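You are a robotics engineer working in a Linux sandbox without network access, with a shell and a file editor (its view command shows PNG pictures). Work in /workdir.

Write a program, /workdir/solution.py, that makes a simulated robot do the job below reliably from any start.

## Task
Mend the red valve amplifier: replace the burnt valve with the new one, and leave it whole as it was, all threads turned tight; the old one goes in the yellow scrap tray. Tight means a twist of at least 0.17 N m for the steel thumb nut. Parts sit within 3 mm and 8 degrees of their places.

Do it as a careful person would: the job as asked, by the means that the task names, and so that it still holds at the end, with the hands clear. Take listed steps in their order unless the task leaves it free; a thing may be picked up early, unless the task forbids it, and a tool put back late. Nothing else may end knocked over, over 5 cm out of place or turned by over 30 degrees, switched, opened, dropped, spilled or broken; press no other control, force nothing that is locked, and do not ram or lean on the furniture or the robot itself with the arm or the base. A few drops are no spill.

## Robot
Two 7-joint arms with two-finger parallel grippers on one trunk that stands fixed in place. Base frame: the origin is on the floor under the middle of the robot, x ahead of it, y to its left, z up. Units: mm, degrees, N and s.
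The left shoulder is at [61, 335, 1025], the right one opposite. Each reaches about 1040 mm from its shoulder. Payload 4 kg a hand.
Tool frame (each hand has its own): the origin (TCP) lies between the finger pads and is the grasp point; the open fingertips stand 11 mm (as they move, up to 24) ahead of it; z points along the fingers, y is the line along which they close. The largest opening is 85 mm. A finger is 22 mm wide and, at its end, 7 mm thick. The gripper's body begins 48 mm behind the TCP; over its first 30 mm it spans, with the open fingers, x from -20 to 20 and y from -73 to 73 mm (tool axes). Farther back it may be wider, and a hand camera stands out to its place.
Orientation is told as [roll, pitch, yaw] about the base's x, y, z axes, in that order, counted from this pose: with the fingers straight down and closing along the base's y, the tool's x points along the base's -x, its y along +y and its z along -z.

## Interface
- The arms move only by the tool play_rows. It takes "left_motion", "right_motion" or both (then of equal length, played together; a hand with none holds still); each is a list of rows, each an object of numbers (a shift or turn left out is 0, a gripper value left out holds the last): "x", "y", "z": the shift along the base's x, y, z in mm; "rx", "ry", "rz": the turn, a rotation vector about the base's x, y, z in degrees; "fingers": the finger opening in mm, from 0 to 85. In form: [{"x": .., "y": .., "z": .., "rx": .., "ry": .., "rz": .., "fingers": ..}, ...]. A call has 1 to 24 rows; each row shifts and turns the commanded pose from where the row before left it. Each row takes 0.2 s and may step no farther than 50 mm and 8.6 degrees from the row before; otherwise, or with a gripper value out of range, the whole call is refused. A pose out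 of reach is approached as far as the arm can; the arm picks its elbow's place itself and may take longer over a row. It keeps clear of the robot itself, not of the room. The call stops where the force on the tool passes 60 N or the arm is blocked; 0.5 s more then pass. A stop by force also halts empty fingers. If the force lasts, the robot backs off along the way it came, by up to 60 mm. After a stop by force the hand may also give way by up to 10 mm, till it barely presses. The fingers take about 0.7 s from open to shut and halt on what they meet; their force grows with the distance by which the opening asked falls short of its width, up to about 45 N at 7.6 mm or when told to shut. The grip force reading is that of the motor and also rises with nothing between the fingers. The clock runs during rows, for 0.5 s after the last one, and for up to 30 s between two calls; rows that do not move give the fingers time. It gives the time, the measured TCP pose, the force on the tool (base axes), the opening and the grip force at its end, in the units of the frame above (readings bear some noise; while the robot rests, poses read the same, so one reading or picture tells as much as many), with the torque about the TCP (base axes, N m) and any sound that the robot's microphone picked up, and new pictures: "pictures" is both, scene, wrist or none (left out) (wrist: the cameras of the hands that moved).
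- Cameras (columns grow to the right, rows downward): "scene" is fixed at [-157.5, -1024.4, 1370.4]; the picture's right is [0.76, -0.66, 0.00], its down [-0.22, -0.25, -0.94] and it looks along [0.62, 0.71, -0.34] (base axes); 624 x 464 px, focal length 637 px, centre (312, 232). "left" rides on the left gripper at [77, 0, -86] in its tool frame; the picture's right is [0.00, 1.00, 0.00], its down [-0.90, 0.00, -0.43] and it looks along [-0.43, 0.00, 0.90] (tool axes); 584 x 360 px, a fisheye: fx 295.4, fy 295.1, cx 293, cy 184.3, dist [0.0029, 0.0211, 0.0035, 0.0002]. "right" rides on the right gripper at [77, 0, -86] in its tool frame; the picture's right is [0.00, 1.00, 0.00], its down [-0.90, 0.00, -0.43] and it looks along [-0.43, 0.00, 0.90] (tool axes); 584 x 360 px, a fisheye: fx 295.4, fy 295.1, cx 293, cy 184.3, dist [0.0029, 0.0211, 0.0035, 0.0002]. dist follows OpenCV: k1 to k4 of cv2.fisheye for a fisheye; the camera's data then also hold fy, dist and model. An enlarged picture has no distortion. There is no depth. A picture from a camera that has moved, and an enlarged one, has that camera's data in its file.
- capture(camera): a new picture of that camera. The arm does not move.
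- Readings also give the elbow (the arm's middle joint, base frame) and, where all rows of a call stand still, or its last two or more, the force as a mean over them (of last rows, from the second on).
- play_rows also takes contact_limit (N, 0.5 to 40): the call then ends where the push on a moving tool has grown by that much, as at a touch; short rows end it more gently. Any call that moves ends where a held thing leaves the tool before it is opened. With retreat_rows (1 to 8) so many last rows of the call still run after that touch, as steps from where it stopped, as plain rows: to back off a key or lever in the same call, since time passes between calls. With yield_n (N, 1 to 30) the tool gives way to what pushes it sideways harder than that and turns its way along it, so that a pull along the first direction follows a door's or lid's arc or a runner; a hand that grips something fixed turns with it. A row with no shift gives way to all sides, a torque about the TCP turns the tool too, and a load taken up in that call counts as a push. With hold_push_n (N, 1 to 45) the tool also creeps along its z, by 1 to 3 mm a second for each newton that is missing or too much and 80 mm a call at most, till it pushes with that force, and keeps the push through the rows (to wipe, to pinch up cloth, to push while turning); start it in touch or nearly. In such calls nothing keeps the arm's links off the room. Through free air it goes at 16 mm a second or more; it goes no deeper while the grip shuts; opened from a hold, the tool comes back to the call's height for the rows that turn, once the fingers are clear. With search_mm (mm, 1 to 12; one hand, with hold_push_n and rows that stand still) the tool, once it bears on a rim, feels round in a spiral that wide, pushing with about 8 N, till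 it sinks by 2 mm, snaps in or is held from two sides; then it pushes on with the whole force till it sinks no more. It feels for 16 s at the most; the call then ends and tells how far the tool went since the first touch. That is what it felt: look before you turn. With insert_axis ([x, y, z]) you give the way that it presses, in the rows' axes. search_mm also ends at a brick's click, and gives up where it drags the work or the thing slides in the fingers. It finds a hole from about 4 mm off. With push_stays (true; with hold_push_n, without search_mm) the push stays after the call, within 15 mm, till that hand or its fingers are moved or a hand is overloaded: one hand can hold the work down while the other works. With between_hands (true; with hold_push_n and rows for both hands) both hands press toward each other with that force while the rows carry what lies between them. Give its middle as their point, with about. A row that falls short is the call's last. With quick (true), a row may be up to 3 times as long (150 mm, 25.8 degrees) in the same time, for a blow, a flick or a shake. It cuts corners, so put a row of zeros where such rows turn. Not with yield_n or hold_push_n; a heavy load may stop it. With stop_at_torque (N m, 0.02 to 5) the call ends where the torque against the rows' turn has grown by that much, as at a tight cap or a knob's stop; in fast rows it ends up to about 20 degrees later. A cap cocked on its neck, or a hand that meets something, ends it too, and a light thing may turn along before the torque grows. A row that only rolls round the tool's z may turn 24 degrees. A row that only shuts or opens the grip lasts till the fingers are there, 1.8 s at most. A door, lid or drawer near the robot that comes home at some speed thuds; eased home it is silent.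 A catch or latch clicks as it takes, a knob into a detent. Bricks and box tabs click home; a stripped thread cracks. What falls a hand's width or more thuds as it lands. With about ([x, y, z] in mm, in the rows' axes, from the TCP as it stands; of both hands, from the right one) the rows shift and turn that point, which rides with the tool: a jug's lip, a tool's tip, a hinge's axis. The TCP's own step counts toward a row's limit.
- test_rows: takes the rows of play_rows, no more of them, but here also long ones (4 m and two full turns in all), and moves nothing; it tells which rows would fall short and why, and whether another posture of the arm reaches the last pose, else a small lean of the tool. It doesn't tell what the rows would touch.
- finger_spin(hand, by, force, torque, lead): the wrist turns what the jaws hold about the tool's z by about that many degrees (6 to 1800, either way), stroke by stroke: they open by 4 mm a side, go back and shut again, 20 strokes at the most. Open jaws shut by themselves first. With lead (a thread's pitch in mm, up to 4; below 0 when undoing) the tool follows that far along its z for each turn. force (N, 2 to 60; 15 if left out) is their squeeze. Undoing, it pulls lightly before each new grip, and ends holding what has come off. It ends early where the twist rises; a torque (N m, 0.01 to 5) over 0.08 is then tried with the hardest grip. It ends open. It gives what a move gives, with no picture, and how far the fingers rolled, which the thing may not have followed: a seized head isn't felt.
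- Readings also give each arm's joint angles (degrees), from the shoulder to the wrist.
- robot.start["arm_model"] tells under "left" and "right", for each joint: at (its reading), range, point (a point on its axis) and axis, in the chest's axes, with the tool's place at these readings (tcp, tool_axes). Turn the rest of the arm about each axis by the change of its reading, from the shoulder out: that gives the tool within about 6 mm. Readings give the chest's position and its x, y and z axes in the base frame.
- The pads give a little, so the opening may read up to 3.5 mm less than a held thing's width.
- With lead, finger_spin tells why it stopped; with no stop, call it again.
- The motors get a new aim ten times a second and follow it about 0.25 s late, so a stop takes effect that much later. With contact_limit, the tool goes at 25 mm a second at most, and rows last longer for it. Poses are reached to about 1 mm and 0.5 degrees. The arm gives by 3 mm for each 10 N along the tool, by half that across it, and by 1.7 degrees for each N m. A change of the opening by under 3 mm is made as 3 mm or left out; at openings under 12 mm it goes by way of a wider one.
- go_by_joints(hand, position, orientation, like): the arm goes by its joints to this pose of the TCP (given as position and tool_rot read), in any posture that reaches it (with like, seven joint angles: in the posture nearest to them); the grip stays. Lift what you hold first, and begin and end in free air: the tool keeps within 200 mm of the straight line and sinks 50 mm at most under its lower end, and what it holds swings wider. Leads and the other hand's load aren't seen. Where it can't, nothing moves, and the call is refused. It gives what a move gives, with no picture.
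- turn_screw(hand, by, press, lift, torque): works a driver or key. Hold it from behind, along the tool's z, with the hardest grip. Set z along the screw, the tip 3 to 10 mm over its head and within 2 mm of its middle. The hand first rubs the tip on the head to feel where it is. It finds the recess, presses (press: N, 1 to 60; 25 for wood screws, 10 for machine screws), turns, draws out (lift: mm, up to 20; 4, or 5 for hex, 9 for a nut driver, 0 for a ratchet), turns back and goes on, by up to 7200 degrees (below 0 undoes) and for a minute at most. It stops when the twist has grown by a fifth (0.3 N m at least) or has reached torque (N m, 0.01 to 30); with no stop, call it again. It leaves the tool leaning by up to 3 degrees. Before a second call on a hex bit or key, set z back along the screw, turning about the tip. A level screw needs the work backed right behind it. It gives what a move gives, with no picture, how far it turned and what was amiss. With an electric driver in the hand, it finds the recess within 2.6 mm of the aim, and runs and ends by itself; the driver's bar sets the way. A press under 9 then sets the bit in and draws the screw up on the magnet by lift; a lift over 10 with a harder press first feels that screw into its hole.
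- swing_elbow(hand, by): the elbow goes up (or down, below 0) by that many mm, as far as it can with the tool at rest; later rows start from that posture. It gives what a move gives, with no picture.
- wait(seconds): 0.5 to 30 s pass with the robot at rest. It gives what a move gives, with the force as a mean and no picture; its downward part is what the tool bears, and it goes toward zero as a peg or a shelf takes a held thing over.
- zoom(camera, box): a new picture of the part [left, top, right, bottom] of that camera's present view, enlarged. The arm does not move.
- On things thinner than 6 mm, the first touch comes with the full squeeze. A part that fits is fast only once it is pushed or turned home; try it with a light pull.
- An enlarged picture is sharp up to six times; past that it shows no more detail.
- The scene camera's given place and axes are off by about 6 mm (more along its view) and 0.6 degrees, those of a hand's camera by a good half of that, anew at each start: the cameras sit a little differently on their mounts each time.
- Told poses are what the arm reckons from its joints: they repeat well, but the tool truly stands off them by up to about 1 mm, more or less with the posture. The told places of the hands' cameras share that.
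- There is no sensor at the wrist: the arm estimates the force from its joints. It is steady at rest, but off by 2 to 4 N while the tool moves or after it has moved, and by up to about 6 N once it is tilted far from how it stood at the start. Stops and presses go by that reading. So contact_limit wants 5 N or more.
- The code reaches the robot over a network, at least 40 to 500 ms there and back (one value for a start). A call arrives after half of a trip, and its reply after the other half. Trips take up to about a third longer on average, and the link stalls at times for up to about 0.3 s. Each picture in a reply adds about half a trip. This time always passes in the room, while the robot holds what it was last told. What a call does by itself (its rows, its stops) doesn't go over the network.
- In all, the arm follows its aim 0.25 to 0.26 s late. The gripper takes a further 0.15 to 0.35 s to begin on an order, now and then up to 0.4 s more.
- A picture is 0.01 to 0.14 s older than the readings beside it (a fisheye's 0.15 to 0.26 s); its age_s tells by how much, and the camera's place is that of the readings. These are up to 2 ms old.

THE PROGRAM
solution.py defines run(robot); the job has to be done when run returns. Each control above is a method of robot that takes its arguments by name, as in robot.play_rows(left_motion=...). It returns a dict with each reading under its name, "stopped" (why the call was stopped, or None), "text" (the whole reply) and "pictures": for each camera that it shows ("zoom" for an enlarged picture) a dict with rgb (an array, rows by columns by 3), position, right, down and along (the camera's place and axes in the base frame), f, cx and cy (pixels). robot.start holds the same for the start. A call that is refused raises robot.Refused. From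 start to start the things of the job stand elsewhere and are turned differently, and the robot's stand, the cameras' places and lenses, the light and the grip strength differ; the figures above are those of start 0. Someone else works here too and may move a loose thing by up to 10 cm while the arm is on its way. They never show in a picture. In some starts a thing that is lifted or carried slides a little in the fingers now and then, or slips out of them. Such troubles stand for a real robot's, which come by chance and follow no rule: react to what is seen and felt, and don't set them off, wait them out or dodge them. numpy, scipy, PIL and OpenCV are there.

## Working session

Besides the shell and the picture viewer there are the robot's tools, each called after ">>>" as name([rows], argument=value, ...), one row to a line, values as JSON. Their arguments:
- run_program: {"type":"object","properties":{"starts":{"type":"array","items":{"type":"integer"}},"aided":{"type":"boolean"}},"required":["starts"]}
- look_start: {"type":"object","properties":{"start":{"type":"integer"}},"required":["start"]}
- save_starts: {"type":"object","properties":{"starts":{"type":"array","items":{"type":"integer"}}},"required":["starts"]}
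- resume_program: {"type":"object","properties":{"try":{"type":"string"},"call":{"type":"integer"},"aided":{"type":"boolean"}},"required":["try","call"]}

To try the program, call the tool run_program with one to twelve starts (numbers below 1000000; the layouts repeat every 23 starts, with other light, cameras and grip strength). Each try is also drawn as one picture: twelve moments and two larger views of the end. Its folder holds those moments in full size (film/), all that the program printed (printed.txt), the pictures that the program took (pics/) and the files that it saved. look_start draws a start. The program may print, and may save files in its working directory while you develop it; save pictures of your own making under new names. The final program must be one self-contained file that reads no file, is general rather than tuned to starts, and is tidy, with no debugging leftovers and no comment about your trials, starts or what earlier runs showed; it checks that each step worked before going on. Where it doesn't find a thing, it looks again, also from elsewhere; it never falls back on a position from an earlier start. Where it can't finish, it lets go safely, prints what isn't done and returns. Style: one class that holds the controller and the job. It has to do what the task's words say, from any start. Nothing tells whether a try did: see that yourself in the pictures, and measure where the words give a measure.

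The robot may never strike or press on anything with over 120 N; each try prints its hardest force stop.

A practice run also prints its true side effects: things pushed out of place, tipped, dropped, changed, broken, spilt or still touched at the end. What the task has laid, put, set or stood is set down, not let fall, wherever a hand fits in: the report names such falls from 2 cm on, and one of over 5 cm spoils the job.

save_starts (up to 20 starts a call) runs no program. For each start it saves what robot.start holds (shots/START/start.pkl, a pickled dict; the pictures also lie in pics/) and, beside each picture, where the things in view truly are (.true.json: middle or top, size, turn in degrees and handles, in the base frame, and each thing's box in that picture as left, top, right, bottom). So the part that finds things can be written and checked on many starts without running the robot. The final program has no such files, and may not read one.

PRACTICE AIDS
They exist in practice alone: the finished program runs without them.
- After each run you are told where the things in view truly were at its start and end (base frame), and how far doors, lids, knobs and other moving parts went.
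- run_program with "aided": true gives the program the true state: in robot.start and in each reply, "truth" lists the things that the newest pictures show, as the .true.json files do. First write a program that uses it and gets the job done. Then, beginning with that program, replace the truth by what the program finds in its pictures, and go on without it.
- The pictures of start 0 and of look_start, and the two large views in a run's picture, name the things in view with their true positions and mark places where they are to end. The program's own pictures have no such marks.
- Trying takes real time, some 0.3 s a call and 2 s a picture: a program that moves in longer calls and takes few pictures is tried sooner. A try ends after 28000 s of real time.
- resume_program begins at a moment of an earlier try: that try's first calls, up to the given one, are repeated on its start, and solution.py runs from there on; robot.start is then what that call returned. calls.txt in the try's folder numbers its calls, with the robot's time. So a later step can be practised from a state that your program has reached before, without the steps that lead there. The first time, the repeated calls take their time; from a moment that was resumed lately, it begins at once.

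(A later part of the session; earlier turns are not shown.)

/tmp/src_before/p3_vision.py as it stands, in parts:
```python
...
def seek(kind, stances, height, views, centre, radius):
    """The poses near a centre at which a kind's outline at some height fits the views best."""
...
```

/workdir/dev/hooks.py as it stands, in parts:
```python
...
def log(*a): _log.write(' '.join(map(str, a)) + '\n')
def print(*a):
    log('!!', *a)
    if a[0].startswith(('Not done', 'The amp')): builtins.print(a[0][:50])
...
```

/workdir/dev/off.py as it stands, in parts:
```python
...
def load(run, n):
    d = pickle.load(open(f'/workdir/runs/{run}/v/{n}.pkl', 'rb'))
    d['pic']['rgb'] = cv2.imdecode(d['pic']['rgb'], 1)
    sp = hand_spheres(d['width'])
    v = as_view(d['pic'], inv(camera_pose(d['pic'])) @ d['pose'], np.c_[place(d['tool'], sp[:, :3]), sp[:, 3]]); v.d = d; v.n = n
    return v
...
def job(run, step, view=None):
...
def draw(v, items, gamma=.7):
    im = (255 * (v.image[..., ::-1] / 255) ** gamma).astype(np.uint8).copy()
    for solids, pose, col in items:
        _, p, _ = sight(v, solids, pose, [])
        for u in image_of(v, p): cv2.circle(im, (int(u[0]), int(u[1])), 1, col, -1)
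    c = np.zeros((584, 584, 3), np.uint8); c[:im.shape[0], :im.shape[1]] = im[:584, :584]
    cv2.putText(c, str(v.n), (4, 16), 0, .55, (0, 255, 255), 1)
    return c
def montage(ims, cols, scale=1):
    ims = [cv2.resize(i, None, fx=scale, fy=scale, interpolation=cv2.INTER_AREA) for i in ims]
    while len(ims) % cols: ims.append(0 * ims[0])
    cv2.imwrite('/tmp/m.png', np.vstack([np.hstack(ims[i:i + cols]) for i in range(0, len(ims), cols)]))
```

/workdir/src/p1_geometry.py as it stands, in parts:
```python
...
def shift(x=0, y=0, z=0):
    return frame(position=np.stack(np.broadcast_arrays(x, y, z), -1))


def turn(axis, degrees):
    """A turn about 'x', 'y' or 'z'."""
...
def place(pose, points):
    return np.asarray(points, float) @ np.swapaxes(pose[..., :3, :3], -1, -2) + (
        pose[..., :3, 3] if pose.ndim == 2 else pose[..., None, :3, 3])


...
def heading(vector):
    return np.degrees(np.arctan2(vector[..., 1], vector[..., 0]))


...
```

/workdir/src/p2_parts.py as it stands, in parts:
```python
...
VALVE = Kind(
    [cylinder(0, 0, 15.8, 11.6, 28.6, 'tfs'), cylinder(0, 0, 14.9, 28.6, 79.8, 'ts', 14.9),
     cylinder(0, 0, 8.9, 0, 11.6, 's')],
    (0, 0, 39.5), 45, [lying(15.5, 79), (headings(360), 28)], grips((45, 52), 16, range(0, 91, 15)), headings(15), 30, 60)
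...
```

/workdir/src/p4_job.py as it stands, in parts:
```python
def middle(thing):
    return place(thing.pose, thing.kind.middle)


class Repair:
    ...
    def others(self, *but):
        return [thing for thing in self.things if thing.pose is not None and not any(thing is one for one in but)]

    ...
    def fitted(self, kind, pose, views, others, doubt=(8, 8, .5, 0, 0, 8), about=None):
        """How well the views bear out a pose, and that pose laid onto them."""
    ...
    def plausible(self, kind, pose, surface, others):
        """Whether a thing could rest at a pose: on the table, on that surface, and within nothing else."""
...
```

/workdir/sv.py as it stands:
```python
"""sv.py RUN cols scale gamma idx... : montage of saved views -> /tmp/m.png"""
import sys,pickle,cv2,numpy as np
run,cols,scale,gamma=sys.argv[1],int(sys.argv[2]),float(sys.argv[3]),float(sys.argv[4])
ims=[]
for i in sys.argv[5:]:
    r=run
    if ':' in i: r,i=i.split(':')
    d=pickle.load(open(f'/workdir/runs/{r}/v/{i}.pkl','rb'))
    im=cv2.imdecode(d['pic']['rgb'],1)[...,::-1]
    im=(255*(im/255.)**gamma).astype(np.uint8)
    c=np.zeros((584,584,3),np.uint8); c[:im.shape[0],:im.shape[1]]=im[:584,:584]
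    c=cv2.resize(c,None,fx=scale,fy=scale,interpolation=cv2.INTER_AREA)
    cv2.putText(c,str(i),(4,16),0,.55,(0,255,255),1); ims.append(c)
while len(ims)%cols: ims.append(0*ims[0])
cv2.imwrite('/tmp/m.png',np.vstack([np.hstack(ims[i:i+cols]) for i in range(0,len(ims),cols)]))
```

View /tmp/m.png

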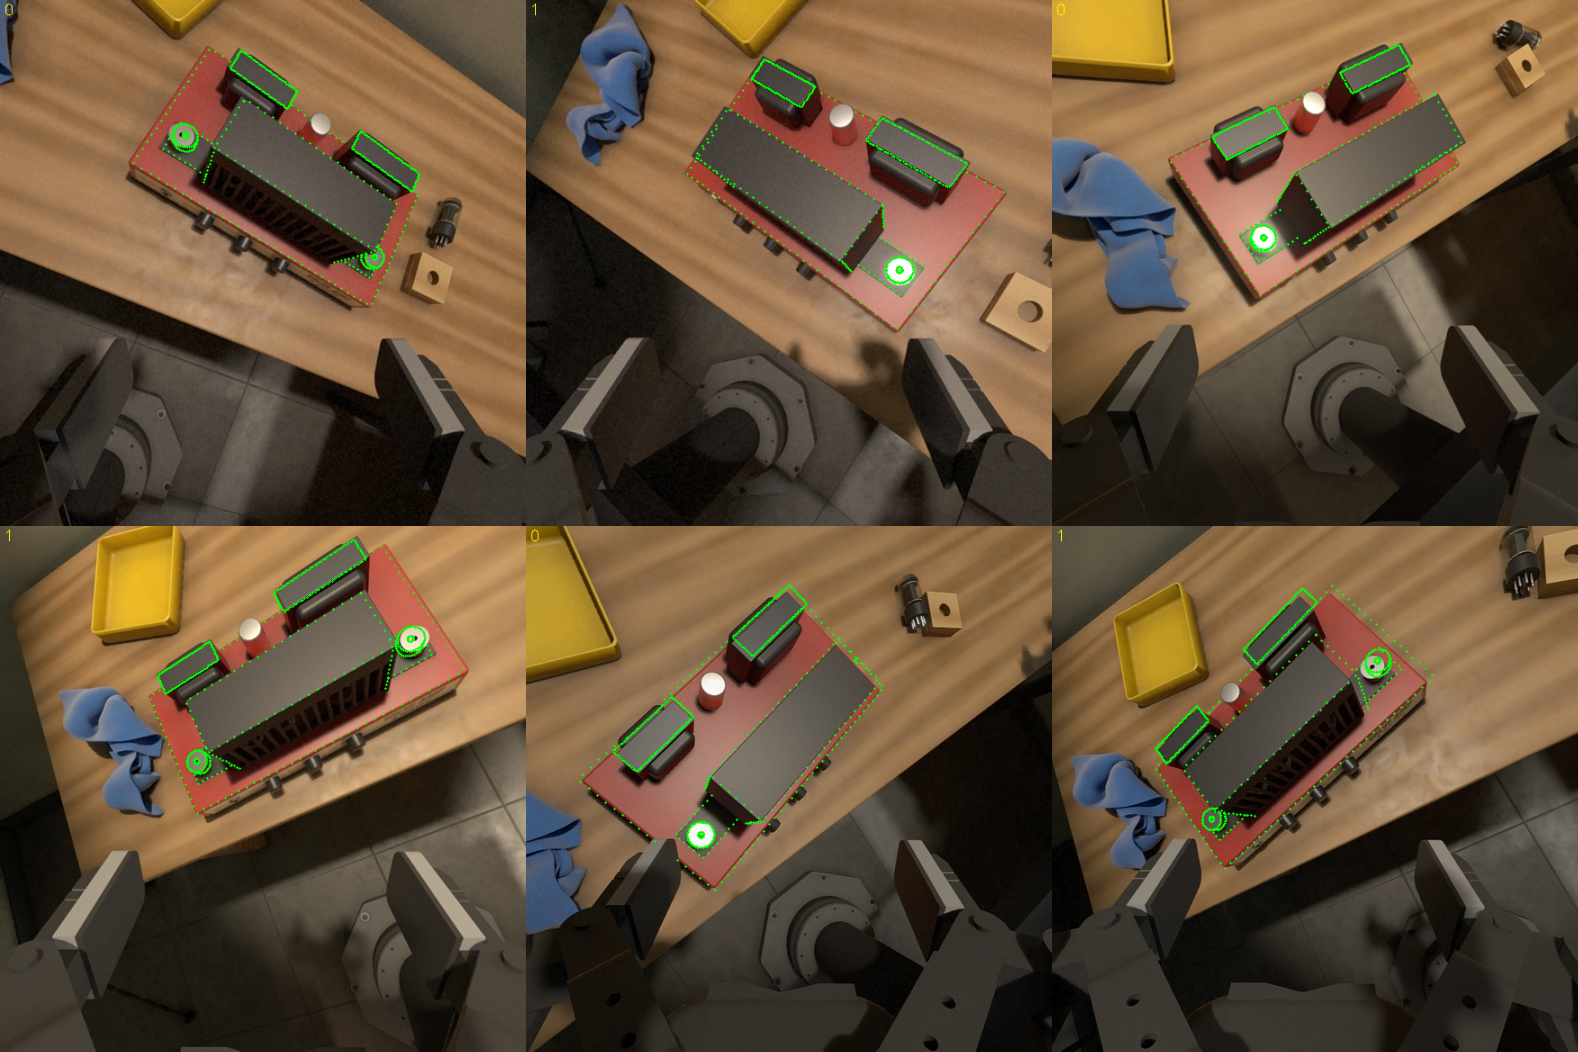

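```bash
cd /workdir && python - <<'E'
import glob,re,numpy as np
for d in sorted(glob.glob('runs/025_start*')):
    for l in open(d+'/log.txt'):
        if l.startswith('  centre'): print(d[-2:], l.strip()[:130])
        if l.startswith('  tighten'):
            t=np.array([float(x.split(':')[1]) for x in l.split()[1:-2]])
            print(d[-2:],'   tighten n',len(t),'mean %.2f sd %.2f'%(t.mean(),t.std()),t[:10],l.split()[-1])
        if l.startswith('  tight '): print('        ',l.strip()[-40:])
E
grep "  lift.*nut" runs/025_start*/log.txt | cut -c15-110
```

```text
46 centre right [-1.1  0.6  0. ] total [-1.1  0.6  0. ] F [-0.2, -0.5, 0.0] at [ 616.  -149.1  829.6]
46 centre left [ 1.  -0.7  0. ] total [ 1.  -0.7  0. ] F [1.0, -0.5, -0.9] at [624.4 103.1 830. ]
46 centre right [-0.2 -0.1  0. ] total [-1.2  0.5  0. ] F [1.0, -0.8, -0.1] at [ 616.2 -148.7  828.4]
46    tighten n 8 mean 0.10 sd 0.13 [ 0.06  0.09 -0.18  0.08  0.11  0.19  0.3   0.12] 828.0
         1  0.4 -1. ] yaw -92.2/-124.0 tilt 0.0/0
46 centre left [-0.8 -0.4  0. ] total [ 0.2 -1.1  0. ] F [1.3, -0.6, -0.4] at [624.9 103.1 828.5]
46    tighten n 14 mean 0.07 sd 0.16 [ 0.04  0.09 -0.04  0.25 -0.05 -0.09  0.1   0.1   0.03  0.06] 828.8
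         4  0.6 -1.5] yaw -92.0/-124.0 tilt 0.0/0
48 centre right [0.8 0.3 0. ] total [0.8 0.3 0. ] F [2.0, 2.0, -1.0] at [630.8 -95.8 830.9]
48 centre left [ 1.1 -0.5  0. ] total [ 1.1 -0.5  0. ] F [0.7, 2.7, 1.9] at [618.5 155.7 831.6]
48 centre right [-0.4 -1.   0. ] total [ 0.4 -0.7  0. ] F [0.0, 1.1, 0.1] at [631.4 -96.5 830.2]
48    tighten n 10 mean 0.10 sd 0.06 [ 0.09  0.17  0.14  0.15  0.05 -0.02  0.08  0.1   0.19  0.08] 830.0
         0.8  0.7 -0. ] yaw -87.7/18.0 tilt 0.0/0
48 centre left [-0.7 -0.3  0. ] total [ 0.4 -0.8  0. ] F [0.5, 1.2, -2.2] at [619.2 156.1 830.5]
48    tighten n 22 mean 0.08 sd 0.11 [ 0.21  0.03  0.06  0.01  0.18 -0.01 -0.03  0.03  0.12  0.1 ] 830.0
         4 -0.1  0.4] yaw -87.3/-120.0 tilt 0.0/0
49 centre right [-0.8 -1.1  0. ] total [-0.8 -1.1  0. ] F [0.9, 1.6, -0.9] at [566.4 -84.1 830.2]
49 centre left [-2.4  1.   0. ] total [-2.4  1.   0. ] F [0.8, -0.2, -0.4] at [631.9 159.5 829.6]
49 centre right [ 0.3 -0.2  0. ] total [-0.5 -1.3  0. ] F [-0.9, 1.2, -1.5] at [566.4 -83.5 830.5]
49    tighten n 45 mean -0.11 sd 0.08 [ 0.03 -0.13 -0.01  0.05  0.05 -0.05  0.   -0.07 -0.27 -0.02] 829.7
49 centre right [0.  0.1 0. ] total [-0.4 -1.3  0. ] F [-1.0, 1.1, -2.4] at [566.4 -83.5 829.1]
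49    tighten n 45 mean -0.10 sd 0.12 [-0.11 -0.07 -0.29  0.12 -0.18 -0.04 -0.19 -0.27  0.04 -0.11] 829.1
49 centre right [-0.3 -0.2  0. ] total [-0.7 -1.4  0. ] F [0.1, 1.1, -0.3] at [566.2 -83.5 830.6]
49    tighten n 45 mean -0.13 sd 0.13 [-0.03 -0.02 -0.3  -0.17 -0.22 -0.02 -0.22 -0.09 -0.16 -0.05] 829.8
49 centre right [ 0.2 -0.1  0. ] total [-0.5 -1.5  0. ] F [-0.4, -1.4, 0.6] at [566.2 -83.5 829.8]
49    tighten n 45 mean -0.15 sd 0.10 [-0.19 -0.06 -0.16 -0.12 -0.15 -0.07 -0.12 -0.12  0.03 -0.13] 829.6
49 centre right [-0.1  0.   0. ] total [-0.6 -1.5  0. ] F [0.1, 0.1, 0.1] at [565.9 -83.6 829.6]
49    tighten n 45 mean -0.16 sd 0.08 [-0.21 -0.13 -0.2  -0.16 -0.12 -0.06 -0.13 -0.18 -0.09 -0.15] 829.7
49 centre right [0.3 0.  0. ] total [-0.3 -1.4  0. ] F [-2.9, -2.6, -0.1] at [565.2 -84.  830. ]
49    tighten n 45 mean -0.12 sd 0.09 [-0.08 -0.13 -0.01 -0.25 -0.04 -0.17 -0.04 -0.1  -0.16 -0.06] 829.4
49 centre right [ 0.2 -0.1  0. ] total [-0.1 -1.5  0. ] F [1.0, 2.0, -0.9] at [566.  -83.4 829.8]
49    tighten n 45 mean -0.13 sd 0.10 [-0.14 -0.1   0.   -0.15 -0.11 -0.07 -0.04  0.02 -0.13 -0.1 ] 829.8
49 centre right [0.  0.1 0. ] total [-0.  -1.4  0. ] F [-0.5, -0.1, -3.3] at [565.7 -83.5 829.8]
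49    tighten n 45 mean -0.12 sd 0.10 [-0.07 -0.29 -0.2  -0.1  -0.18 -0.23 -0.2  -0.05 -0.07 -0.23] 829.3
49 centre right [-0.7  0.5  0. ] total [-0.7 -0.9  0. ] F [0.5, -1.4, -1.5] at [565.1 -83.8 830.1]
49    tighten n 45 mean -0.17 sd 0.11 [-0.27 -0.25 -0.18 -0.07 -0.16 -0.06 -0.17 -0.46 -0.12 -0.1 ] 830.2
51 centre right [-0.1 -0.   0. ] total [-0.1 -0.   0. ] F [2.2, 0.7, -0.3] at [658.1 -98.7 830.3]
51 centre left [ 1.1 -0.2  0. ] total [ 1.1 -0.2  0. ] F [1.3, 1.3, 2.7] at [647.8 152.5 829.6]
51 centre right [-0.6  0.3  0. ] total [-0.7  0.3  0. ] F [2.1, 0.6, -0.1] at [658.1 -99.  829.5]
51    tighten n 8 mean 0.10 sd 0.09 [-0.07  0.14 -0.02  0.11  0.12  0.18  0.16  0.17] 829.2
         7 -0.5 -0.6] yaw -87.8/-121.0 tilt 0.0/0
51 centre left [-0.9 -0.7  0. ] total [ 0.1 -0.9  0. ] F [4.5, -1.2, 1.0] at [647.6 152.3 829.6]
51    tighten n 6 mean 0.17 sd 0.06 [0.13 0.15 0.08 0.17 0.21 0.26] 828.9
         6  1.1 -0.8] yaw -87.7/-120.0 tilt 0.0/0
57 centre right [ 0.5 -0.1  0. ] total [ 0.5 -0.1  0. ] F [-0.9, 0.1, 2.1] at [551.4 -91.  829.8]
57 centre left [ 0.5 -0.6  0. ] total [ 0.5 -0.6  0. ] F [-0.5, -3.0, 1.4] at [618.7 152.7 829.9]
57 centre right [-0.4  0.2  0. ] total [0.  0.1 0. ] F [1.2, 0.7, 0.9] at [551.1 -90.7 829.6]
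57    tighten n 5 mean 0.17 sd 0.11 [0.19 0.09 0.03 0.34 0.2 ] 829.0
         .  -0.8 -0.7] yaw -105.7/86.0 tilt 0.0/0
57 centre left [-0.7 -0.3  0. ] total [-0.2 -0.9  0. ] F [4.1, -2.8, 1.8] at [619.1 152.6 829.7]
57    tighten n 5 mean 0.18 sd 0.03 [0.14 0.16 0.16 0.2  0.22] 829.2
           1.1 -0.7] yaw -105.5/-139.0 tilt 0.0/0
61 centre left [ 1.4 -1.1  0. ] total [ 1.4 -1.1  0. ] F [-0.6, -1.3, 0.0] at [570.4 -56.5 830.8]
61 centre left [0.4 0.3 0. ] total [ 1.8 -0.8  0. ] F [-1.1, -0.3, 0.0] at [533.7 192.9 830.3]
61 centre left [-0.2 -1.   0. ] total [ 1.6 -1.7  0. ] F [1.0, -1.6, 0.0] at [570.7 -56.5 831.1]
61    tighten n 9 mean 0.11 sd 0.06 [ 0.15  0.13  0.14  0.07  0.14  0.06 -0.01  0.09  0.22] 830.6
         0.7 1.5 0.9] yaw -82.0/-114.0 tilt 0.0/0
61 centre left [-0.5  0.2  0. ] total [ 1.1 -1.5  0. ] F [-0.2, -0.2, 0.9] at [534.  192.7 830.4]
61    tighten n 19 mean 0.07 sd 0.07 [ 0.01  0.11  0.1  -0.1   0.04  0.17  0.17 -0.01  0.02  0.1 ] 830.8
         .4 -0.7  0.3] yaw -81.7/112.0 tilt 0.0/0
64 centre right [-0.1  0.1  0. ] total [-0.1  0.1  0. ] F [1.3, 3.9, 0.0] at [ 361.8 -443.2  828.9]
64 centre right [-0.4 -0.4  0. ] total [-0.6 -0.4  0. ] F [-2.5, 3.0, 0.8] at [ 567.8 -297.7  829.5]
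64 centre right [0.4 0.5 0. ] total [-0.2  0.1  0. ] F [-0.4, 1.7, -1.2] at [ 361.4 -442.9  829. ]
64    tighten n 3 mean 0.28 sd 0.04 [0.3  0.22 0.31] 829.3
         2  0.4 -1.1] yaw -144.8/178.0 tilt 0.0/0
64 centre right [-0.6 -0.4  0. ] total [-0.8 -0.3  0. ] F [-1.3, 2.4, -1.0] at [ 567.9 -297.9  828.8]
64    tighten n 4 mean 0.18 sd 0.10 [0.03 0.28 0.13 0.26] 828.8
         5  1.5 -1.2] yaw -144.7/178.0 tilt 0.0/0
65 centre right [-1.  -0.6  0. ] total [-1.  -0.6  0. ] F [-1.4, -0.4, -0.6] at [663.5 -80.7 830.3]
65 centre left [-0.8  1.   0. ] total [-0.8  1.   0. ] F [-0.4, 0.9, -1.0] at [593.5 160.8 829.1]
65 centre right [ 0.2 -0.   0. ] total [-0.8 -0.6  0. ] F [1.7, -0.4, -1.7] at [662.9 -81.1 830.2]
65    tighten n 5 mean 0.21 sd 0.11 [0.13 0.14 0.2  0.15 0.42] 830.1
         1  0.6 -0.2] yaw -74.1/-114.0 tilt 0.0/0
65 centre left [-0.  -0.4  0. ] total [-0.8  0.6  0. ] F [2.8, 0.4, -1.6] at [592.7 161.2 829. ]
65    tighten n 10 mean 0.10 sd 0.09 [ 0.04  0.23  0.01  0.13  0.16  0.06 -0.06  0.06  0.22  0.19] 828.7
         2  0.6 -0.8] yaw -74.0/-109.0 tilt 0.0/0
66 centre right [0.4 1.9 0. ] total [0.4 1.9 0. ] F [-1.7, 1.3, 0.6] at [ 591.3 -102.7  830.3]
66 centre left [ 2.3 -0.3  0. ] total [ 2.3 -0.3  0. ] F [-0.5, 0.9, 0.1] at [601.8 150.3 830.9]
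66 centre right [1.2 0.2 0. ] total [1.6 2.1 0. ] F [-0.2, 0.4, 2.3] at [ 590.9 -102.4  832.2]
66    tighten n 3 mean 0.27 sd 0.05 [0.28 0.21 0.32] 831.8
         9 -0.3  1.3] yaw -92.7/-139.0 tilt 0.0/0
66 centre left [-0.2 -0.2  0. ] total [ 2.1 -0.5  0. ] F [0.2, 1.2, -1.1] at [601.7 150.2 832. ]
66    tighten n 45 mean -0.19 sd 0.09 [-0.32  0.01 -0.17 -0.09 -0.2  -0.33 -0.19 -0.07 -0.1  -0.21] 831.8
66 centre left [0.4 0.3 0. ] total [ 2.5 -0.2  0. ] F [0.4, 1.3, 0.5] at [601.6 150.1 831.3]
66    tighten n 45 mean -0.18 sd 0.08 [-0.13 -0.25 -0.3  -0.02 -0.12 -0.24 -0.07 -0.25 -0.08 -0.24] 831.4
66 centre left [-0.1  0.3  0. ] total [2.4 0.1 0. ] F [-0.4, 4.1, -0.3] at [601.4 150.1 831.5]
66    tighten n 45 mean -0.14 sd 0.11 [-0.4  -0.16 -0.18 -0.14  0.   -0.1   0.04 -0.06 -0.01 -0.32] 830.9
66 centre left [ 0.3 -0.2  0. ] total [ 2.7 -0.1  0. ] F [1.1, 1.8, 1.9] at [602.1 150.8 831.2]
66    tighten n 45 mean -0.17 sd 0.10 [-0.03 -0.22 -0.09 -0.09 -0.21 -0.15 -0.28 -0.18 -0.15 -0.26] 830.7
66 centre left [-0.1 -0.1  0. ] total [ 2.6 -0.2  0. ] F [2.3, 2.4, -0.1] at [601.4 150.2 831.7]
66    tighten n 45 mean -0.17 sd 0.11 [-0.15 -0.1  -0.08 -0.19 -0.04 -0.33 -0.14 -0.24 -0.3  -0.09] 831.2
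66 centre left [-0.8  0.3  0. ] total [1.9 0.1 0. ] F [5.0, -1.9, 0.0] at [601.2 150.  831.3]
66    tighten n 45 mean -0.09 sd 0.11 [-0.16 -0.12  0.05  0.02 -0.25 -0.13 -0.04 -0.15 -0.03 -0.09] 832.0
66 centre left [ 0.3 -0.4  0. ] total [ 2.2 -0.3  0. ] F [2.4, 0.4, -1.0] at [601.3 150.3 831.1]
66    tighten n 45 mean 0.01 sd 0.10 [-0.04 -0.11  0.02  0.   -0.02 -0.07  0.05  0.02 -0.04 -0.28] 832.0
66 centre left [-0.5 -0.4  0. ] total [ 1.7 -0.7  0. ] F [2.8, -0.4, -0.8] at [601.2 150.2 831.5]
66    tighten n 41 mean 0.06 sd 0.11 [0.04 0.12 0.27 0.11 0.02 0.07 0.01 0.05 0.06 0.03] 830.7
         0.4 0.5 0.8] yaw -92.4/-170.0 tilt 0.0/0
46/log.txt:  lift right thumb nut right strokes 33 width 23.0 force 34.8 joints [ -9.  65. -65. 
46/log.txt:  lift left thumb nut left strokes 33 width 23.0 force 34.8 joints [25. 52.  6. 66. -
46/log.txt:  lift right thumb nut right strokes 33 width 23.0 force 34.6 joints [-41.  73. -69. 
46/log.txt:  lift left thumb nut left strokes 33 width 22.6 force 34.9 joints [ 18.  49.   6.  8
48/log.txt:  lift right thumb nut right strokes 33 width 23.0 force 32.9 joints [  1.  64. -55. 
48/log.txt:  lift left thumb nut left strokes 33 width 23.0 force 33.4 joints [13. 49. -8. 72.  
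48/log.txt:  lift right thumb nut right strokes 33 width 23.0 force 33.6 joints [-15.  50. -10. 
48/log.txt:  lift left thumb nut left strokes 33 width 23.0 force 33.7 joints [ 25.  44.  25. 10
49/log.txt:  lift right thumb nut right strokes 33 width 23.2 force 33.8 joints [ -4.  65. -68. 
49/log.txt:  lift left thumb nut left strokes 33 width 23.2 force 34.2 joints [  9.  51. -15.  6
49/log.txt:  lift right thumb nut right strokes 33 width 24.8 force 33.8 joints [-26.  51. -28. 
51/log.txt:  lift right thumb nut right strokes 33 width 23.1 force 38.9 joints [  2.  67. -56. 
51/log.txt:  lift left thumb nut left strokes 33 width 23.1 force 39.1 joints [ 12.  53. -10.  6
51/log.txt:  lift right thumb nut right strokes 33 width 23.1 force 38.3 joints [-34.  63. -47. 
51/log.txt:  lift left thumb nut left strokes 33 width 22.8 force 38.6 joints [ 14.  48.  10.  8
57/log.txt:  lift right thumb nut right strokes 33 width 23.1 force 39.8 joints [ -4.  63. -66. 
57/log.txt:  lift left thumb nut left strokes 33 width 23.1 force 39.1 joints [ 26.  49.  16.  7
57/log.txt:  lift right thumb nut right strokes 33 width 23.1 force 40.0 joints [-17.  42.  -2. 
57/log.txt:  lift left thumb nut left strokes 33 width 22.9 force 39.8 joints [ 16.  42.   9. 10
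61/log.txt:  lift right thumb nut left strokes 33 width 23.2 force 33.5 joints [ 32.  57. -12.  
61/log.txt:  lift left thumb nut left strokes 33 width 23.2 force 34.0 joints [ 10.  39. -10.  9
61/log.txt:  lift right thumb nut left strokes 33 width 23.2 force 33.5 joints [46. 71.  4. 32. 
61/log.txt:  lift left thumb nut left strokes 33 width 23.2 force 33.6 joints [ -0.  42.  12. 10
64/log.txt:  lift right thumb nut right strokes 33 width 23.2 force 44.9 joints [-67.  47. -72. 
64/log.txt:  lift left thumb nut right strokes 33 width 23.2 force 44.7 joints [-27.  54. -56.  
64/log.txt:  lift right thumb nut right strokes 33 width 22.8 force 45.1 joints [113. -73. 106. 
64/log.txt:  lift left thumb nut right strokes 33 width 22.8 force 44.7 joints [-40.  77. -70.  
65/log.txt:  lift right thumb nut right strokes 33 width 23.2 force 42.6 joints [  6.  67. -52. 
65/log.txt:  lift left thumb nut left strokes 33 width 23.2 force 42.5 joints [  6.  48. -20.  7
65/log.txt:  lift right thumb nut right strokes 33 width 22.8 force 42.6 joints [-28.  66. -46. 
65/log.txt:  lift left thumb nut left strokes 33 width 22.8 force 42.9 joints [ 20.  51.  24.  8
66/log.txt:  lift right thumb nut right strokes 33 width 23.1 force 42.5 joints [ -5.  66. -68. 
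66/log.txt:  lift left thumb nut left strokes 33 width 23.1 force 42.6 joints [ 13.  48. -10.  7
66/log.txt:  lift right thumb nut right strokes 33 width 24.8 force 42.8 joints [-18.  78. -65. 
66/log.txt:  lift right thumb nut right strokes 33 width 24.8 force 42.8 joints [-21.  80. -66. 
66/log.txt:  lift right thumb nut right strokes 33 width 24.4 force 42.4 joints [-29.  80. -76. 
66/log.txt:  lift left thumb nut left strokes 33 width 24.8 force 42.8 joints [ 53.  64.  73. 10
```

```bash
cd /workdir && grep -v "jump" runs/025_start57/log.txt | awk '/new valve|holder|!!|^==/' | cut -c1-190 | head -14; echo ...; grep -n "new valve.*True\|^==\|!!" runs/025_start57/log.txt | cut -c1-190 | head; echo; sed -n '/== fit_valve/,/== fit_guard/p' runs/025_start65/log.txt | cut -c1-170; sed -n '/== fit_valve/,/== fit_guard/p' runs/025_start64/log.txt | cut -c1-190 | head -16
```

```text
== survey [] t 0.0 cpu 0 wall 0
  spot valve holder r130 right views [18, 19] True [0.97, 0.57, 0.3, 0.25, 0.3] at [ 648.  -272.8  763.2] err [-2.   0.2  1.2] yaw 15.8/-74.0 tilt 0.0/0 cpu 0.5
  spot valve holder r25 right views [20, 21] True [0.98] at [ 649.7 -273.4  763. ] err [-0.3 -0.4  1. ] yaw 15.7/-74.0 tilt 0.0/0 cpu 0.1
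  spot valve holder r130 right views [22, 23] True [0.97] at [ 648.9 -273.2  763.2] err [-1.1 -0.2  1.2] yaw 15.7/-74.0 tilt 0.0/0 cpu 0.1
  spot new valve r130 right views [22, 23] False [0.05, 0.19, 0.17, 0.34, 0.32, 0.19, 0.16, 0.4, 0.14, 0.15, 0.06, 0.2, 0.07] None cpu 1.1
  spot valve holder r130 right views [24, 25] True [0.97] at [ 649.2 -273.1  763.5] err [-0.8 -0.1  1.5] yaw 15.7/-74.0 tilt 0.0/0 cpu 0.1
  spot new valve r130 right views [24, 25] False [0.05, 0.18, 0.18, 0.35, 0.36, 0.18, 0.2, 0.16, 0.15, 0.15, 0.07, 0.19, 0.14] None cpu 1.2
  spot valve holder r130 right views [26, 27] False [0.0, 0.17, 0.08, 0.1, 0.09, 0.22] at [ 649.2 -273.1  763.5] err [-0.8 -0.1  1.5] yaw 15.7/-74.0 tilt 0.0/0 cpu 0.4
  spot new valve r130 right views [26, 27] False [0.0, 0.12, 0.12, 0.1, 0.09, 0.09, 0.23, 0.17, 0.19, 0.21, 0.05] None cpu 0.8
  spot valve holder r130 right views [28, 29] True [0.97] at [ 647.6 -272.4  763.3] err [-2.4  0.6  1.3] yaw 15.7/-74.0 tilt 0.0/0 cpu 0.1
  spot new valve r130 right views [28, 29] False [0.0, 0.16, 0.26, 0.16, 0.15, 0.14, 0.1, 0.08, 0.05, 0.04, 0.05] None cpu 1.1
  spot valve holder r130 right views [30, 31] True [0.91] at [ 650.9 -273.6  763.2] err [ 0.9 -0.6  1.2] yaw 15.9/-74.0 tilt 0.0/0 cpu 0.1
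  spot new valve r130 right views [30, 31] False [0.15, 0.26, 0.26, 0.28, 0.27, 0.27, 0.13, 0.12, 0.03, 0.02, 0.02] None cpu 0.7
  spot valve holder r130 right views [32, 33] True [0.98] at [ 649.6 -271.7  763.3] err [-0.4  1.3  1.3] yaw 15.7/-74.0 tilt 0.0/0 cpu 0.1
...
1:== survey [] t 0.0 cpu 0 wall 0
36:  spot new valve r130 left views [44, 45] True [0.0, 0.63, 0.54, 0.25, 0.67, 0.29, 0.2, 0.22, 0.2, 0.38, 0.18, 0.2, 0.17, 0.16, 0.18, 0.13, 0.13, 0.08, 0.06, 0.21, 0.08] at [541.    1.5 8
57:!! the new valve is nowhere to be seen
106:!! the new valve is nowhere to be seen
138:  spot new valve r130 left views [154, 155] True [0.0, 0.51, 0.32, 0.31, 0.35, 0.34, 0.17, 0.2, 0.24, 0.29, 0.19, 0.19, 0.2, 0.19, 0.14, 0.12, 0.05, 0.11, 0.2, 0.18] at [561.   43.5 811.
140:  spot new valve r25 left views [156, 157] True [0.0, 0.51, 0.31, 0.33, 0.27] at [561.7  47.6 811.3] err [-83.3 374.6  46.3] yaw 76.2/-96.0 tilt 90.0/91 cpu 0.5
141:== remove_nut ['right thumb nut'] t 950.3 cpu 84 wall 1007
153:== remove_nut ['left thumb nut'] t 1168.8 cpu 86 wall 1325
165:== park ['guard'] t 1385.4 cpu 86 wall 1614
177:== scrap_valve [] t 1444.2 cpu 88 wall 1678

== fit_valve [] t 672.6 cpu 14 wall 787
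  spot amplifier r25 right views [50, 51] True [0.99] at [656.   48.9 798.4] err [-1.  -0.1 -0.6] yaw -73.9/-74.0 tilt 0.0/0 cpu 0.1
  spot valve holder r90 right views [52, 53] True [0.99] at [ 737.6 -275.2  762.6] err [-0.4 -0.2  0.6] yaw 10.4/-79.0 tilt 0.0/0 cpu 0.1
  spot new valve r25 right views [52, 53] True [0.06, 0.83] at [ 688.3 -266.6  765.5] err [ 0.3  0.4 -0.5] yaw -93.8/-93.0 tilt 90.0/91 cpu 0.1
  make way for new valve
  grasp valve holder right lean 20 camera top h 14 tool lean 20 cpu 0.0
  check valve holder view 54 [0.94] at [ 737.6 -275.2  762.6] err [-0.4 -0.2  0.6] yaw 10.4/-79.0 tilt 0.0/0
  lift valve holder right strokes 0 width 56.0 force 42.0 joints [-15.  59. -36.  78.  49.  37. -27.] t 704.5
  inspect valve holder view 55 [0.8, 0.7, 0.7, 0.55, 0.38] change [ 2.1 -0.   1.6  0.   1.2 -0. ] 
     was at [ 767.8 -274.9  802.3] err [-0.2  0.1  0.3] yaw 10.4/-79.0 tilt 0.0/0 
     now at [ 770.  -274.4  801.5] err [ 2.   0.6 -0.5] yaw 10.4/-79.0 tilt 1.2/0
    stop in row 9 (right hand): touch [ 761.8 -276.3  779.9] [-1.0, -0.3, 0.1] 715.3
    stop in row 5 (right hand): touch [ 762.9 -276.   779.7] [-0.2, -0.9, -0.7] 717.0
  lowered valve holder -0.5 [ 767.6 -275.2  750.1] joints [-14.  62. -37.  70.  47.  41. -23.] t 717.0
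  release valve holder [ 769.7 -274.8  769.6] F [-0.2, -0.9, -0.7]
  made way cpu 0.5
  spot valve holder r90 right views [56, 57] True [0.98] at [ 767.3 -275.4  762.1] err [-0.7  0.6  0.1] yaw 10.5/-79.0 tilt 0.9/0 cpu 0.1
  spot new valve r25 right views [56, 57] True [0.06, 0.87] at [ 683.6 -266.4  765.6] err [-0.4  0.6 -0.4] yaw -93.3/-178.0 tilt 90.0/91 cpu 0.1
  grasp new valve right lean 75 camera top h 52 tool lean 21 cpu 0.0
  check new valve view 58 [0.94] at [ 683.6 -266.4  765.6] err [-0.4  0.6 -0.4] yaw -93.3/-178.0 tilt 90.0/91
  lift new valve right strokes 0 width 30.0 force 42.4 joints [ -8.  73. -21.  35.   4.  88. -96.] t 740.0
  inspect new valve view 59 [0.95, 0.94, 0.87, 0.36, 0.64] change [ 2.3  0.   0.3 -0.  -0.4 -0. ] 
     was at [642.3  -2.2 896. ] err [-0.7 -0.2 -0. ] yaw 106.2/-43.0 tilt 0.2/1 
     now at [642.   -1.1 898.1] err [-1.   0.9  2.1] yaw 106.2/-43.0 tilt 0.4/1
  check amplifier view 60 [0.82] at [656.   48.9 798.4] err [-1.  -0.1 -0.6] yaw -73.9/-74.0 tilt 0.0/0
    stop in row 7 (right hand): touch [646.1 -19.9 864.7] [-1.7, 1.2, 0.6] 757.4
    stop in row 4 (right hand): touch [646.2 -20.1 864.7] [-1.9, 1.0, 0.6] 758.8
  lowered new valve 13.4 [640.9  -3.4 796.9] joints [-16.  95. -79.  45.   8.  75.  98.] t 758.8
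  felt [-0.1  6.  -6.1 -1.1  1.5 -0.4] F [-11.6, -5.9, 8.5] dt 17
!! the new valve did not go home
  spot amplifier r25 right views [61, 62] True [0.97] at [656.1  49.  798.7] err [-0.9  0.  -0.3] yaw -73.9/-74.0 tilt 0.0/0 cpu 0.1
  inspect new valve view 63 [0.76, 0.9, 0.73, 0.91, 0.69] change [-1.8 -0.2 -6.4  0.  -7.6  0.1] 
     was at [640.4  -3.6 897.1] err [-0.6  3.4  2.1] yaw 106.0/-46.0 tilt 0.3/8 
     now at [640.7  -5.  896.6] err [-0.3  2.   1.6] yaw 106.0/-46.0 tilt 7.3/8
  inspect new valve view 64 [0.92, 0.89, 0.92, 0.23, 0.89] change [-0.  -0.1 -0.   0.   0.2  0.1] 
     was at [641.   -3.1 896.6] err [-1.   1.9  1.6] yaw 106.0/-46.0 tilt 0.4/1 
     now at [641.   -3.2 896.5] err [-1.   1.8  1.5] yaw 106.0/-46.0 tilt 0.3/1
  check amplifier view 65 [0.88] at [656.1  49.  798.7] err [-0.9  0.  -0.3] yaw -73.9/-74.0 tilt 0.0/0
    stop in row 9 (right hand): touch [645.5 -19.  857.1] [-0.6, 0.4, -1.1] 804.2
    stop in row 4 (right hand): touch [645.6 -18.7 857.5] [-1.1, 1.4, 1.1] 805.7
  lowered new valve 7.6 [641.   -3.2 797.2] joints [-14.  95. -65.  42. -12.  79. 109.] t 805.7
    heard snap 810.3
  release new valve [640.4  -2.2 838. ] F [-5.0, -1.2, 19.8]
== fit_guard [] t 813.4 cpu 16 wall 984
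== fit_valve [] t 673.6 cpu 19 wall 814
  spot amplifier r25 right views [46, 47] True [0.95] at [ 481.1 -394.6  797.7] err [-0.9  1.4 -1.3] yaw -144.6/-145.0 tilt 0.0/0 cpu 0.1
  spot valve holder r90 right views [48, 49] True [0.92] at [ 350.6 -587.1  762.2] err [-0.4 -1.1  0.2] yaw 14.9/-165.0 tilt 0.0/0 cpu 0.1
  spot new valve r25 right views [48, 49] True [0.39, 0.66] at [ 302.9 -655.2  764.8] err [ 0.9 -0.2 -1.2] yaw 138.6/140.0 tilt 90.0/91 cpu 0.1
  grasp new valve right lean 75 camera top h 52 tool lean 21 cpu 0.0
  check new valve view 50 [0.19] at [ 302.9 -655.2  764.8] err [-31.1  62.8  -1.2] yaw 138.6/179.0 tilt 90.0/91
!! the new valve seems to have been moved
  spot amplifier r25 right views [51, 52] True [0.95] at [ 481.2 -394.8  797.8] err [-0.8  1.2 -1.2] yaw -144.6/-145.0 tilt 0.0/0 cpu 0.1
  spot valve holder r90 right views [53, 54] True [0.93] at [ 350.5 -587.1  762.2] err [-0.5 -1.1  0.2] yaw 14.9/-165.0 tilt 0.0/0 cpu 0.1
  spot new valve r25 right views [53, 54] False [0.37, 0.09, 0.14, 0.13, 0.08, 0.12, 0.13, 0.14, 0.09, 0.19, 0.19, 0.1] at [ 302.9 -655.2  764.8] err [-31.1  62.8  -1.2] yaw 138.6/179.0 tilt
  spot valve holder r130 right views [55, 56] True [0.95] at [ 350.1 -586.6  762.3] err [-0.9 -0.6  0.3] yaw 15.0/-165.0 tilt 0.0/0 cpu 0.1
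  spot new valve r130 right views [55, 56] True [0.15, 0.07, 0.21, 0.16, 0.37, 0.59, 0.29, 0.27, 0.27, 0.22, 0.27, 0.23, 0.26, 0.14] at [ 333.9 -717.   764.3] err [-0.1  1.  -1.7] yaw 89.0/1
  spot valve holder r90 right views [57, 58] False [0.0, 0.29, 0.31, 0.3, 0.29, 0.17] at [ 350.1 -586.6  762.3] err [-0.9 -0.6  0.3] yaw 15.0/-165.0 tilt 0.0/0 cpu 0.3
  spot new valve r25 right views [57, 58] True [0.0, 0.78] at [ 334.4 -718.4  764.6] err [ 0.4 -0.4 -1.4] yaw 89.0/179.0 tilt 90.0/91 cpu 0.1
  grasp new valve right lean 60 camera below h 45 tool lean 30 cpu 0.0
  check new valve view 59 [0.74] at [ 334.4 -718.4  764.6] err [ 0.4 -0.4 -1.4] yaw 89.0/179.0 tilt 90.0/91
```

```bash
cd /workdir && grep -B4 -A3 "did not get" runs/025_start65/log.txt | cut -c1-170 | head -40; grep -n "new valve" runs/025_start57/log.txt | tail -12 | cut -c1-200; python sv.py 025_start57 3 0.9 0.7 22 23 24 25 44 156
```

```text
  check guard view 70 [0.94] at [ 604.2 -325.1  793.1] err [ 0.2 -0.1 -0.9] yaw -89.9/-90.0 tilt 0.3/0
  lift guard right strokes 0 width 56.0 force 42.5 joints [136. -70. 103.  84.  56.  71.  57.] t 846.0
    jump refused [ 603.3 -325.3 1039.3] [ 628.3   40.2 1039.2] [139. -56.  93.  64.  44.  95.  62.]
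    jump refused [ 603.3 -325.3 1039.3] [ 543.1 -468.3 1019.2] [139. -56.  93.  64.  44.  95.  62.]
!! the right hand did not get there: None
    jump refused [ 603.4 -325.5 1139.2] [ 490.    42.5 1041.4] [147. -50.  93.  45.  43. 110.  67.]
    jump refused [ 603.4 -325.5 1139.2] [ 543.1 -468.3 1019.2] [147. -50.  93.  45.  43. 110.  67.]
!! the right hand did not get there: None
    jump refused [ 582.8 -322.3 1215.4] [ 493.7   87.2 1041.4] [160. -38. 144.  26.   7. 118.  84.]
    jump refused [ 582.8 -322.3 1215.4] [ 543.1 -468.3 1019.2] [160. -38. 144.  26.   7. 118.  84.]
!! the right hand did not get there: None
  inspect guard view 71 [0.89, 0.79, 0.35, 0.49, 0.22] change [ 1.5 -0.   1.1  0.  -0.3 -0.1] 
     was at [ 602.9 -429.4  892.1] err [-0.1 -0.4 -0.9] yaw -90.2/-90.0 tilt 0.2/1 
     now at [ 602.8 -427.5  891.5] err [-0.2  1.5 -1.5] yaw -90.1/-90.0 tilt 0.5/1
207:  spot new valve r130 right views [195, 196] False [0.16, 0.0, 0.19, 0.13, 0.04, 0.06, 0.11, 0.17, 0.16, 0.13, 0.15, 0.07, 0.08, 0.13, 0.08, 0.07] at [561.7  47.6 811.3] err [-83.3 374.6  46.3] ya
209:  spot new valve r130 left views [197, 198] False [0.0, 0.0, 0.19, 0.17, 0.12, 0.17, 0.2, 0.16, 0.21, 0.2, 0.12, 0.17, 0.18, 0.24, 0.07, 0.17, 0.27, 0.11, 0.21, 0.17, 0.18, 0.19, 0.16, 0.14, 0.14]
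211:  spot new valve r130 right views [199, 200] True [0.06, 0.0, 0.32, 0.68, 0.25, 0.28, 0.27, 0.18, 0.15, 0.12, 0.12, 0.06] at [ 644.5 -326.9  765.5] err [-0.5  0.1  0.5] yaw 179.0/-96.0 tilt 90.0/9
213:  spot new valve r25 right views [201, 202] True [0.1, 0.78] at [ 645.6 -327.2  765.3] err [ 0.6 -0.2  0.3] yaw 178.9/-96.0 tilt 90.0/91 cpu 0.1
214:  make way for new valve
227:  spot new valve r25 right views [205, 206] True [0.13, 0.77] at [ 645.7 -327.2  765.2] err [ 0.7 -0.2  0.2] yaw 178.9/-96.0 tilt 90.0/91 cpu 0.1
228:  grasp new valve right lean 75 camera below h 52 tool lean 15 cpu 0.0
229:  check new valve view 207 [0.84] at [ 645.7 -327.2  765.2] err [ 0.7 -0.2  0.2] yaw 178.9/-96.0 tilt 90.0/91
230:  lift new valve right strokes 0 width 28.8 force 39.5 joints [-31.  60. -57.  96.  73.  49. -56.] t 1707.8
231:  inspect new valve view 208 [0.88, 0.6, 0.87, 0.4, 0.41] change [ 0.4 -0.2  0.5  0.   1.  -0.1] 
237:  lowered new valve 5.3 [573.1 -13.1 797.2] joints [ 43.  66. -30. 103. 110.  97.  22.] t 1731.0
239:  release new valve [573.8 -13.6 835.7] F [-4.5, -8.1, 23.3]
```

View /tmp/m.png

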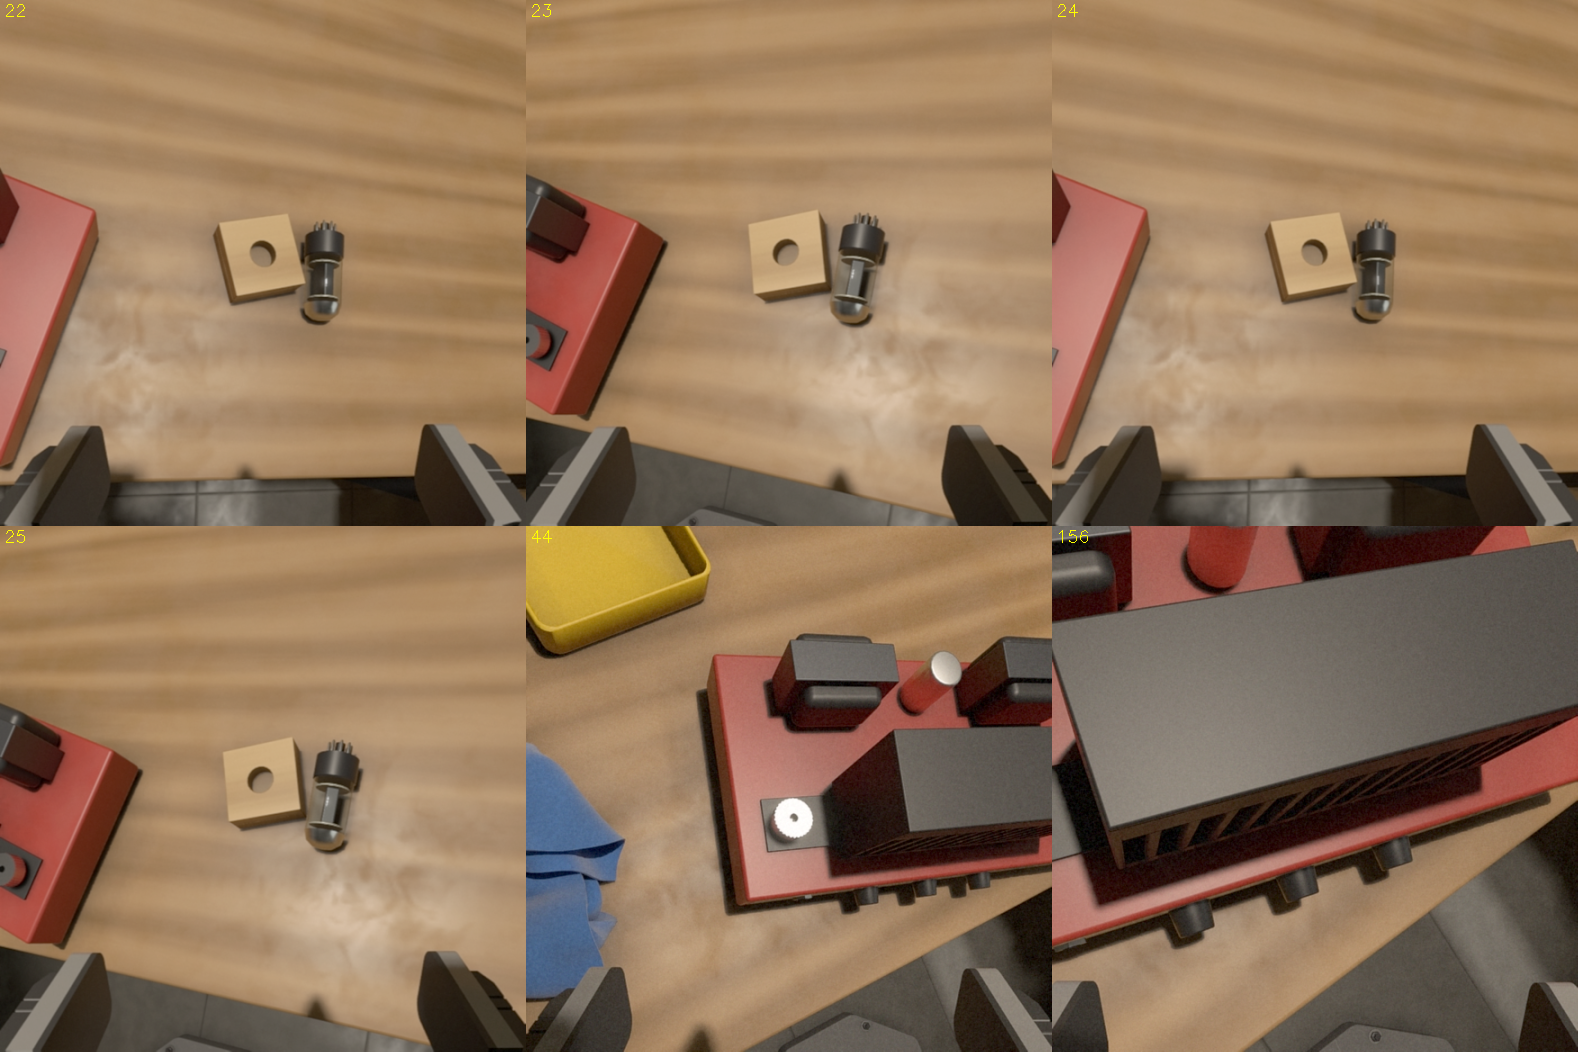

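```bash
cd /workdir && cat > /tmp/a.py <<'E'
exec(open('/workdir/dev/off.py').read())
R='025_start57'
vs=[load(R,22),load(R,23)]
j=job(R,1,vs[0]); j.new.pose=None
true=shift(645,-327,765.5)@turn('z',179)@turn('y',90)@shift(z=-39.5)
s,p=j.fitted(VALVE,true,vs,j.others()); print(s,place(p,VALVE.middle))
st,h=VALVE.stances[0]
ps=seek(VALVE,shift(z=j.table)@st,j.table+h,vs,middle(j.holder),130)
for p_ in ps[:14]: print(place(p_,VALVE.middle)[:2],round(heading(p_[:3,2])),j.plausible(VALVE,p_,j.table,j.others()),round(j.fitted(VALVE,p_,vs,j.others())[0],2))
ims=[]
for n in 205,206,208:
    v=load(R,n); P=v.d['things']['new valve'][0]
    ims+=[draw(v,[],.6),draw(v,[(VALVE.solids,P,(0,255,0))],.6)]
montage([cv2.resize(i[130:450,130:450],None,fx=1.5,fy=1.5) if k<4 else cv2.resize(i,(480,480)) for k,i in enumerate(ims)],3)
E
python /tmp/a.py
```

```text
0.6993655020310994 [ 644.27 -326.56  765.41]
[ 645.75 -327.55] 0 True 0.33
[ 640.61 -324.98] -170 True 0.35
[ 632.89 -142.41] -10 False 0.29
[ 629.04 -272.27] -80 False 0.31
[ 670.18 -350.7 ] 90 True 0.16
[ 658.61 -318.55] -160 True 0.2
[ 670.18 -341.7 ] 90 True 0.14
[ 658.61 -327.55] 180 True 0.4
[ 670.18 -304.41] -90 False 0.26
[ 616.18 -327.55] 0 True 0.24
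[ 632.89 -286.41] 110 False 0.37
[ 688.18 -147.55] 90 True 0.07
[ 568.61 -151.41] 170 True 0.13
[ 557.04 -150.13] 160 True 0.11
```

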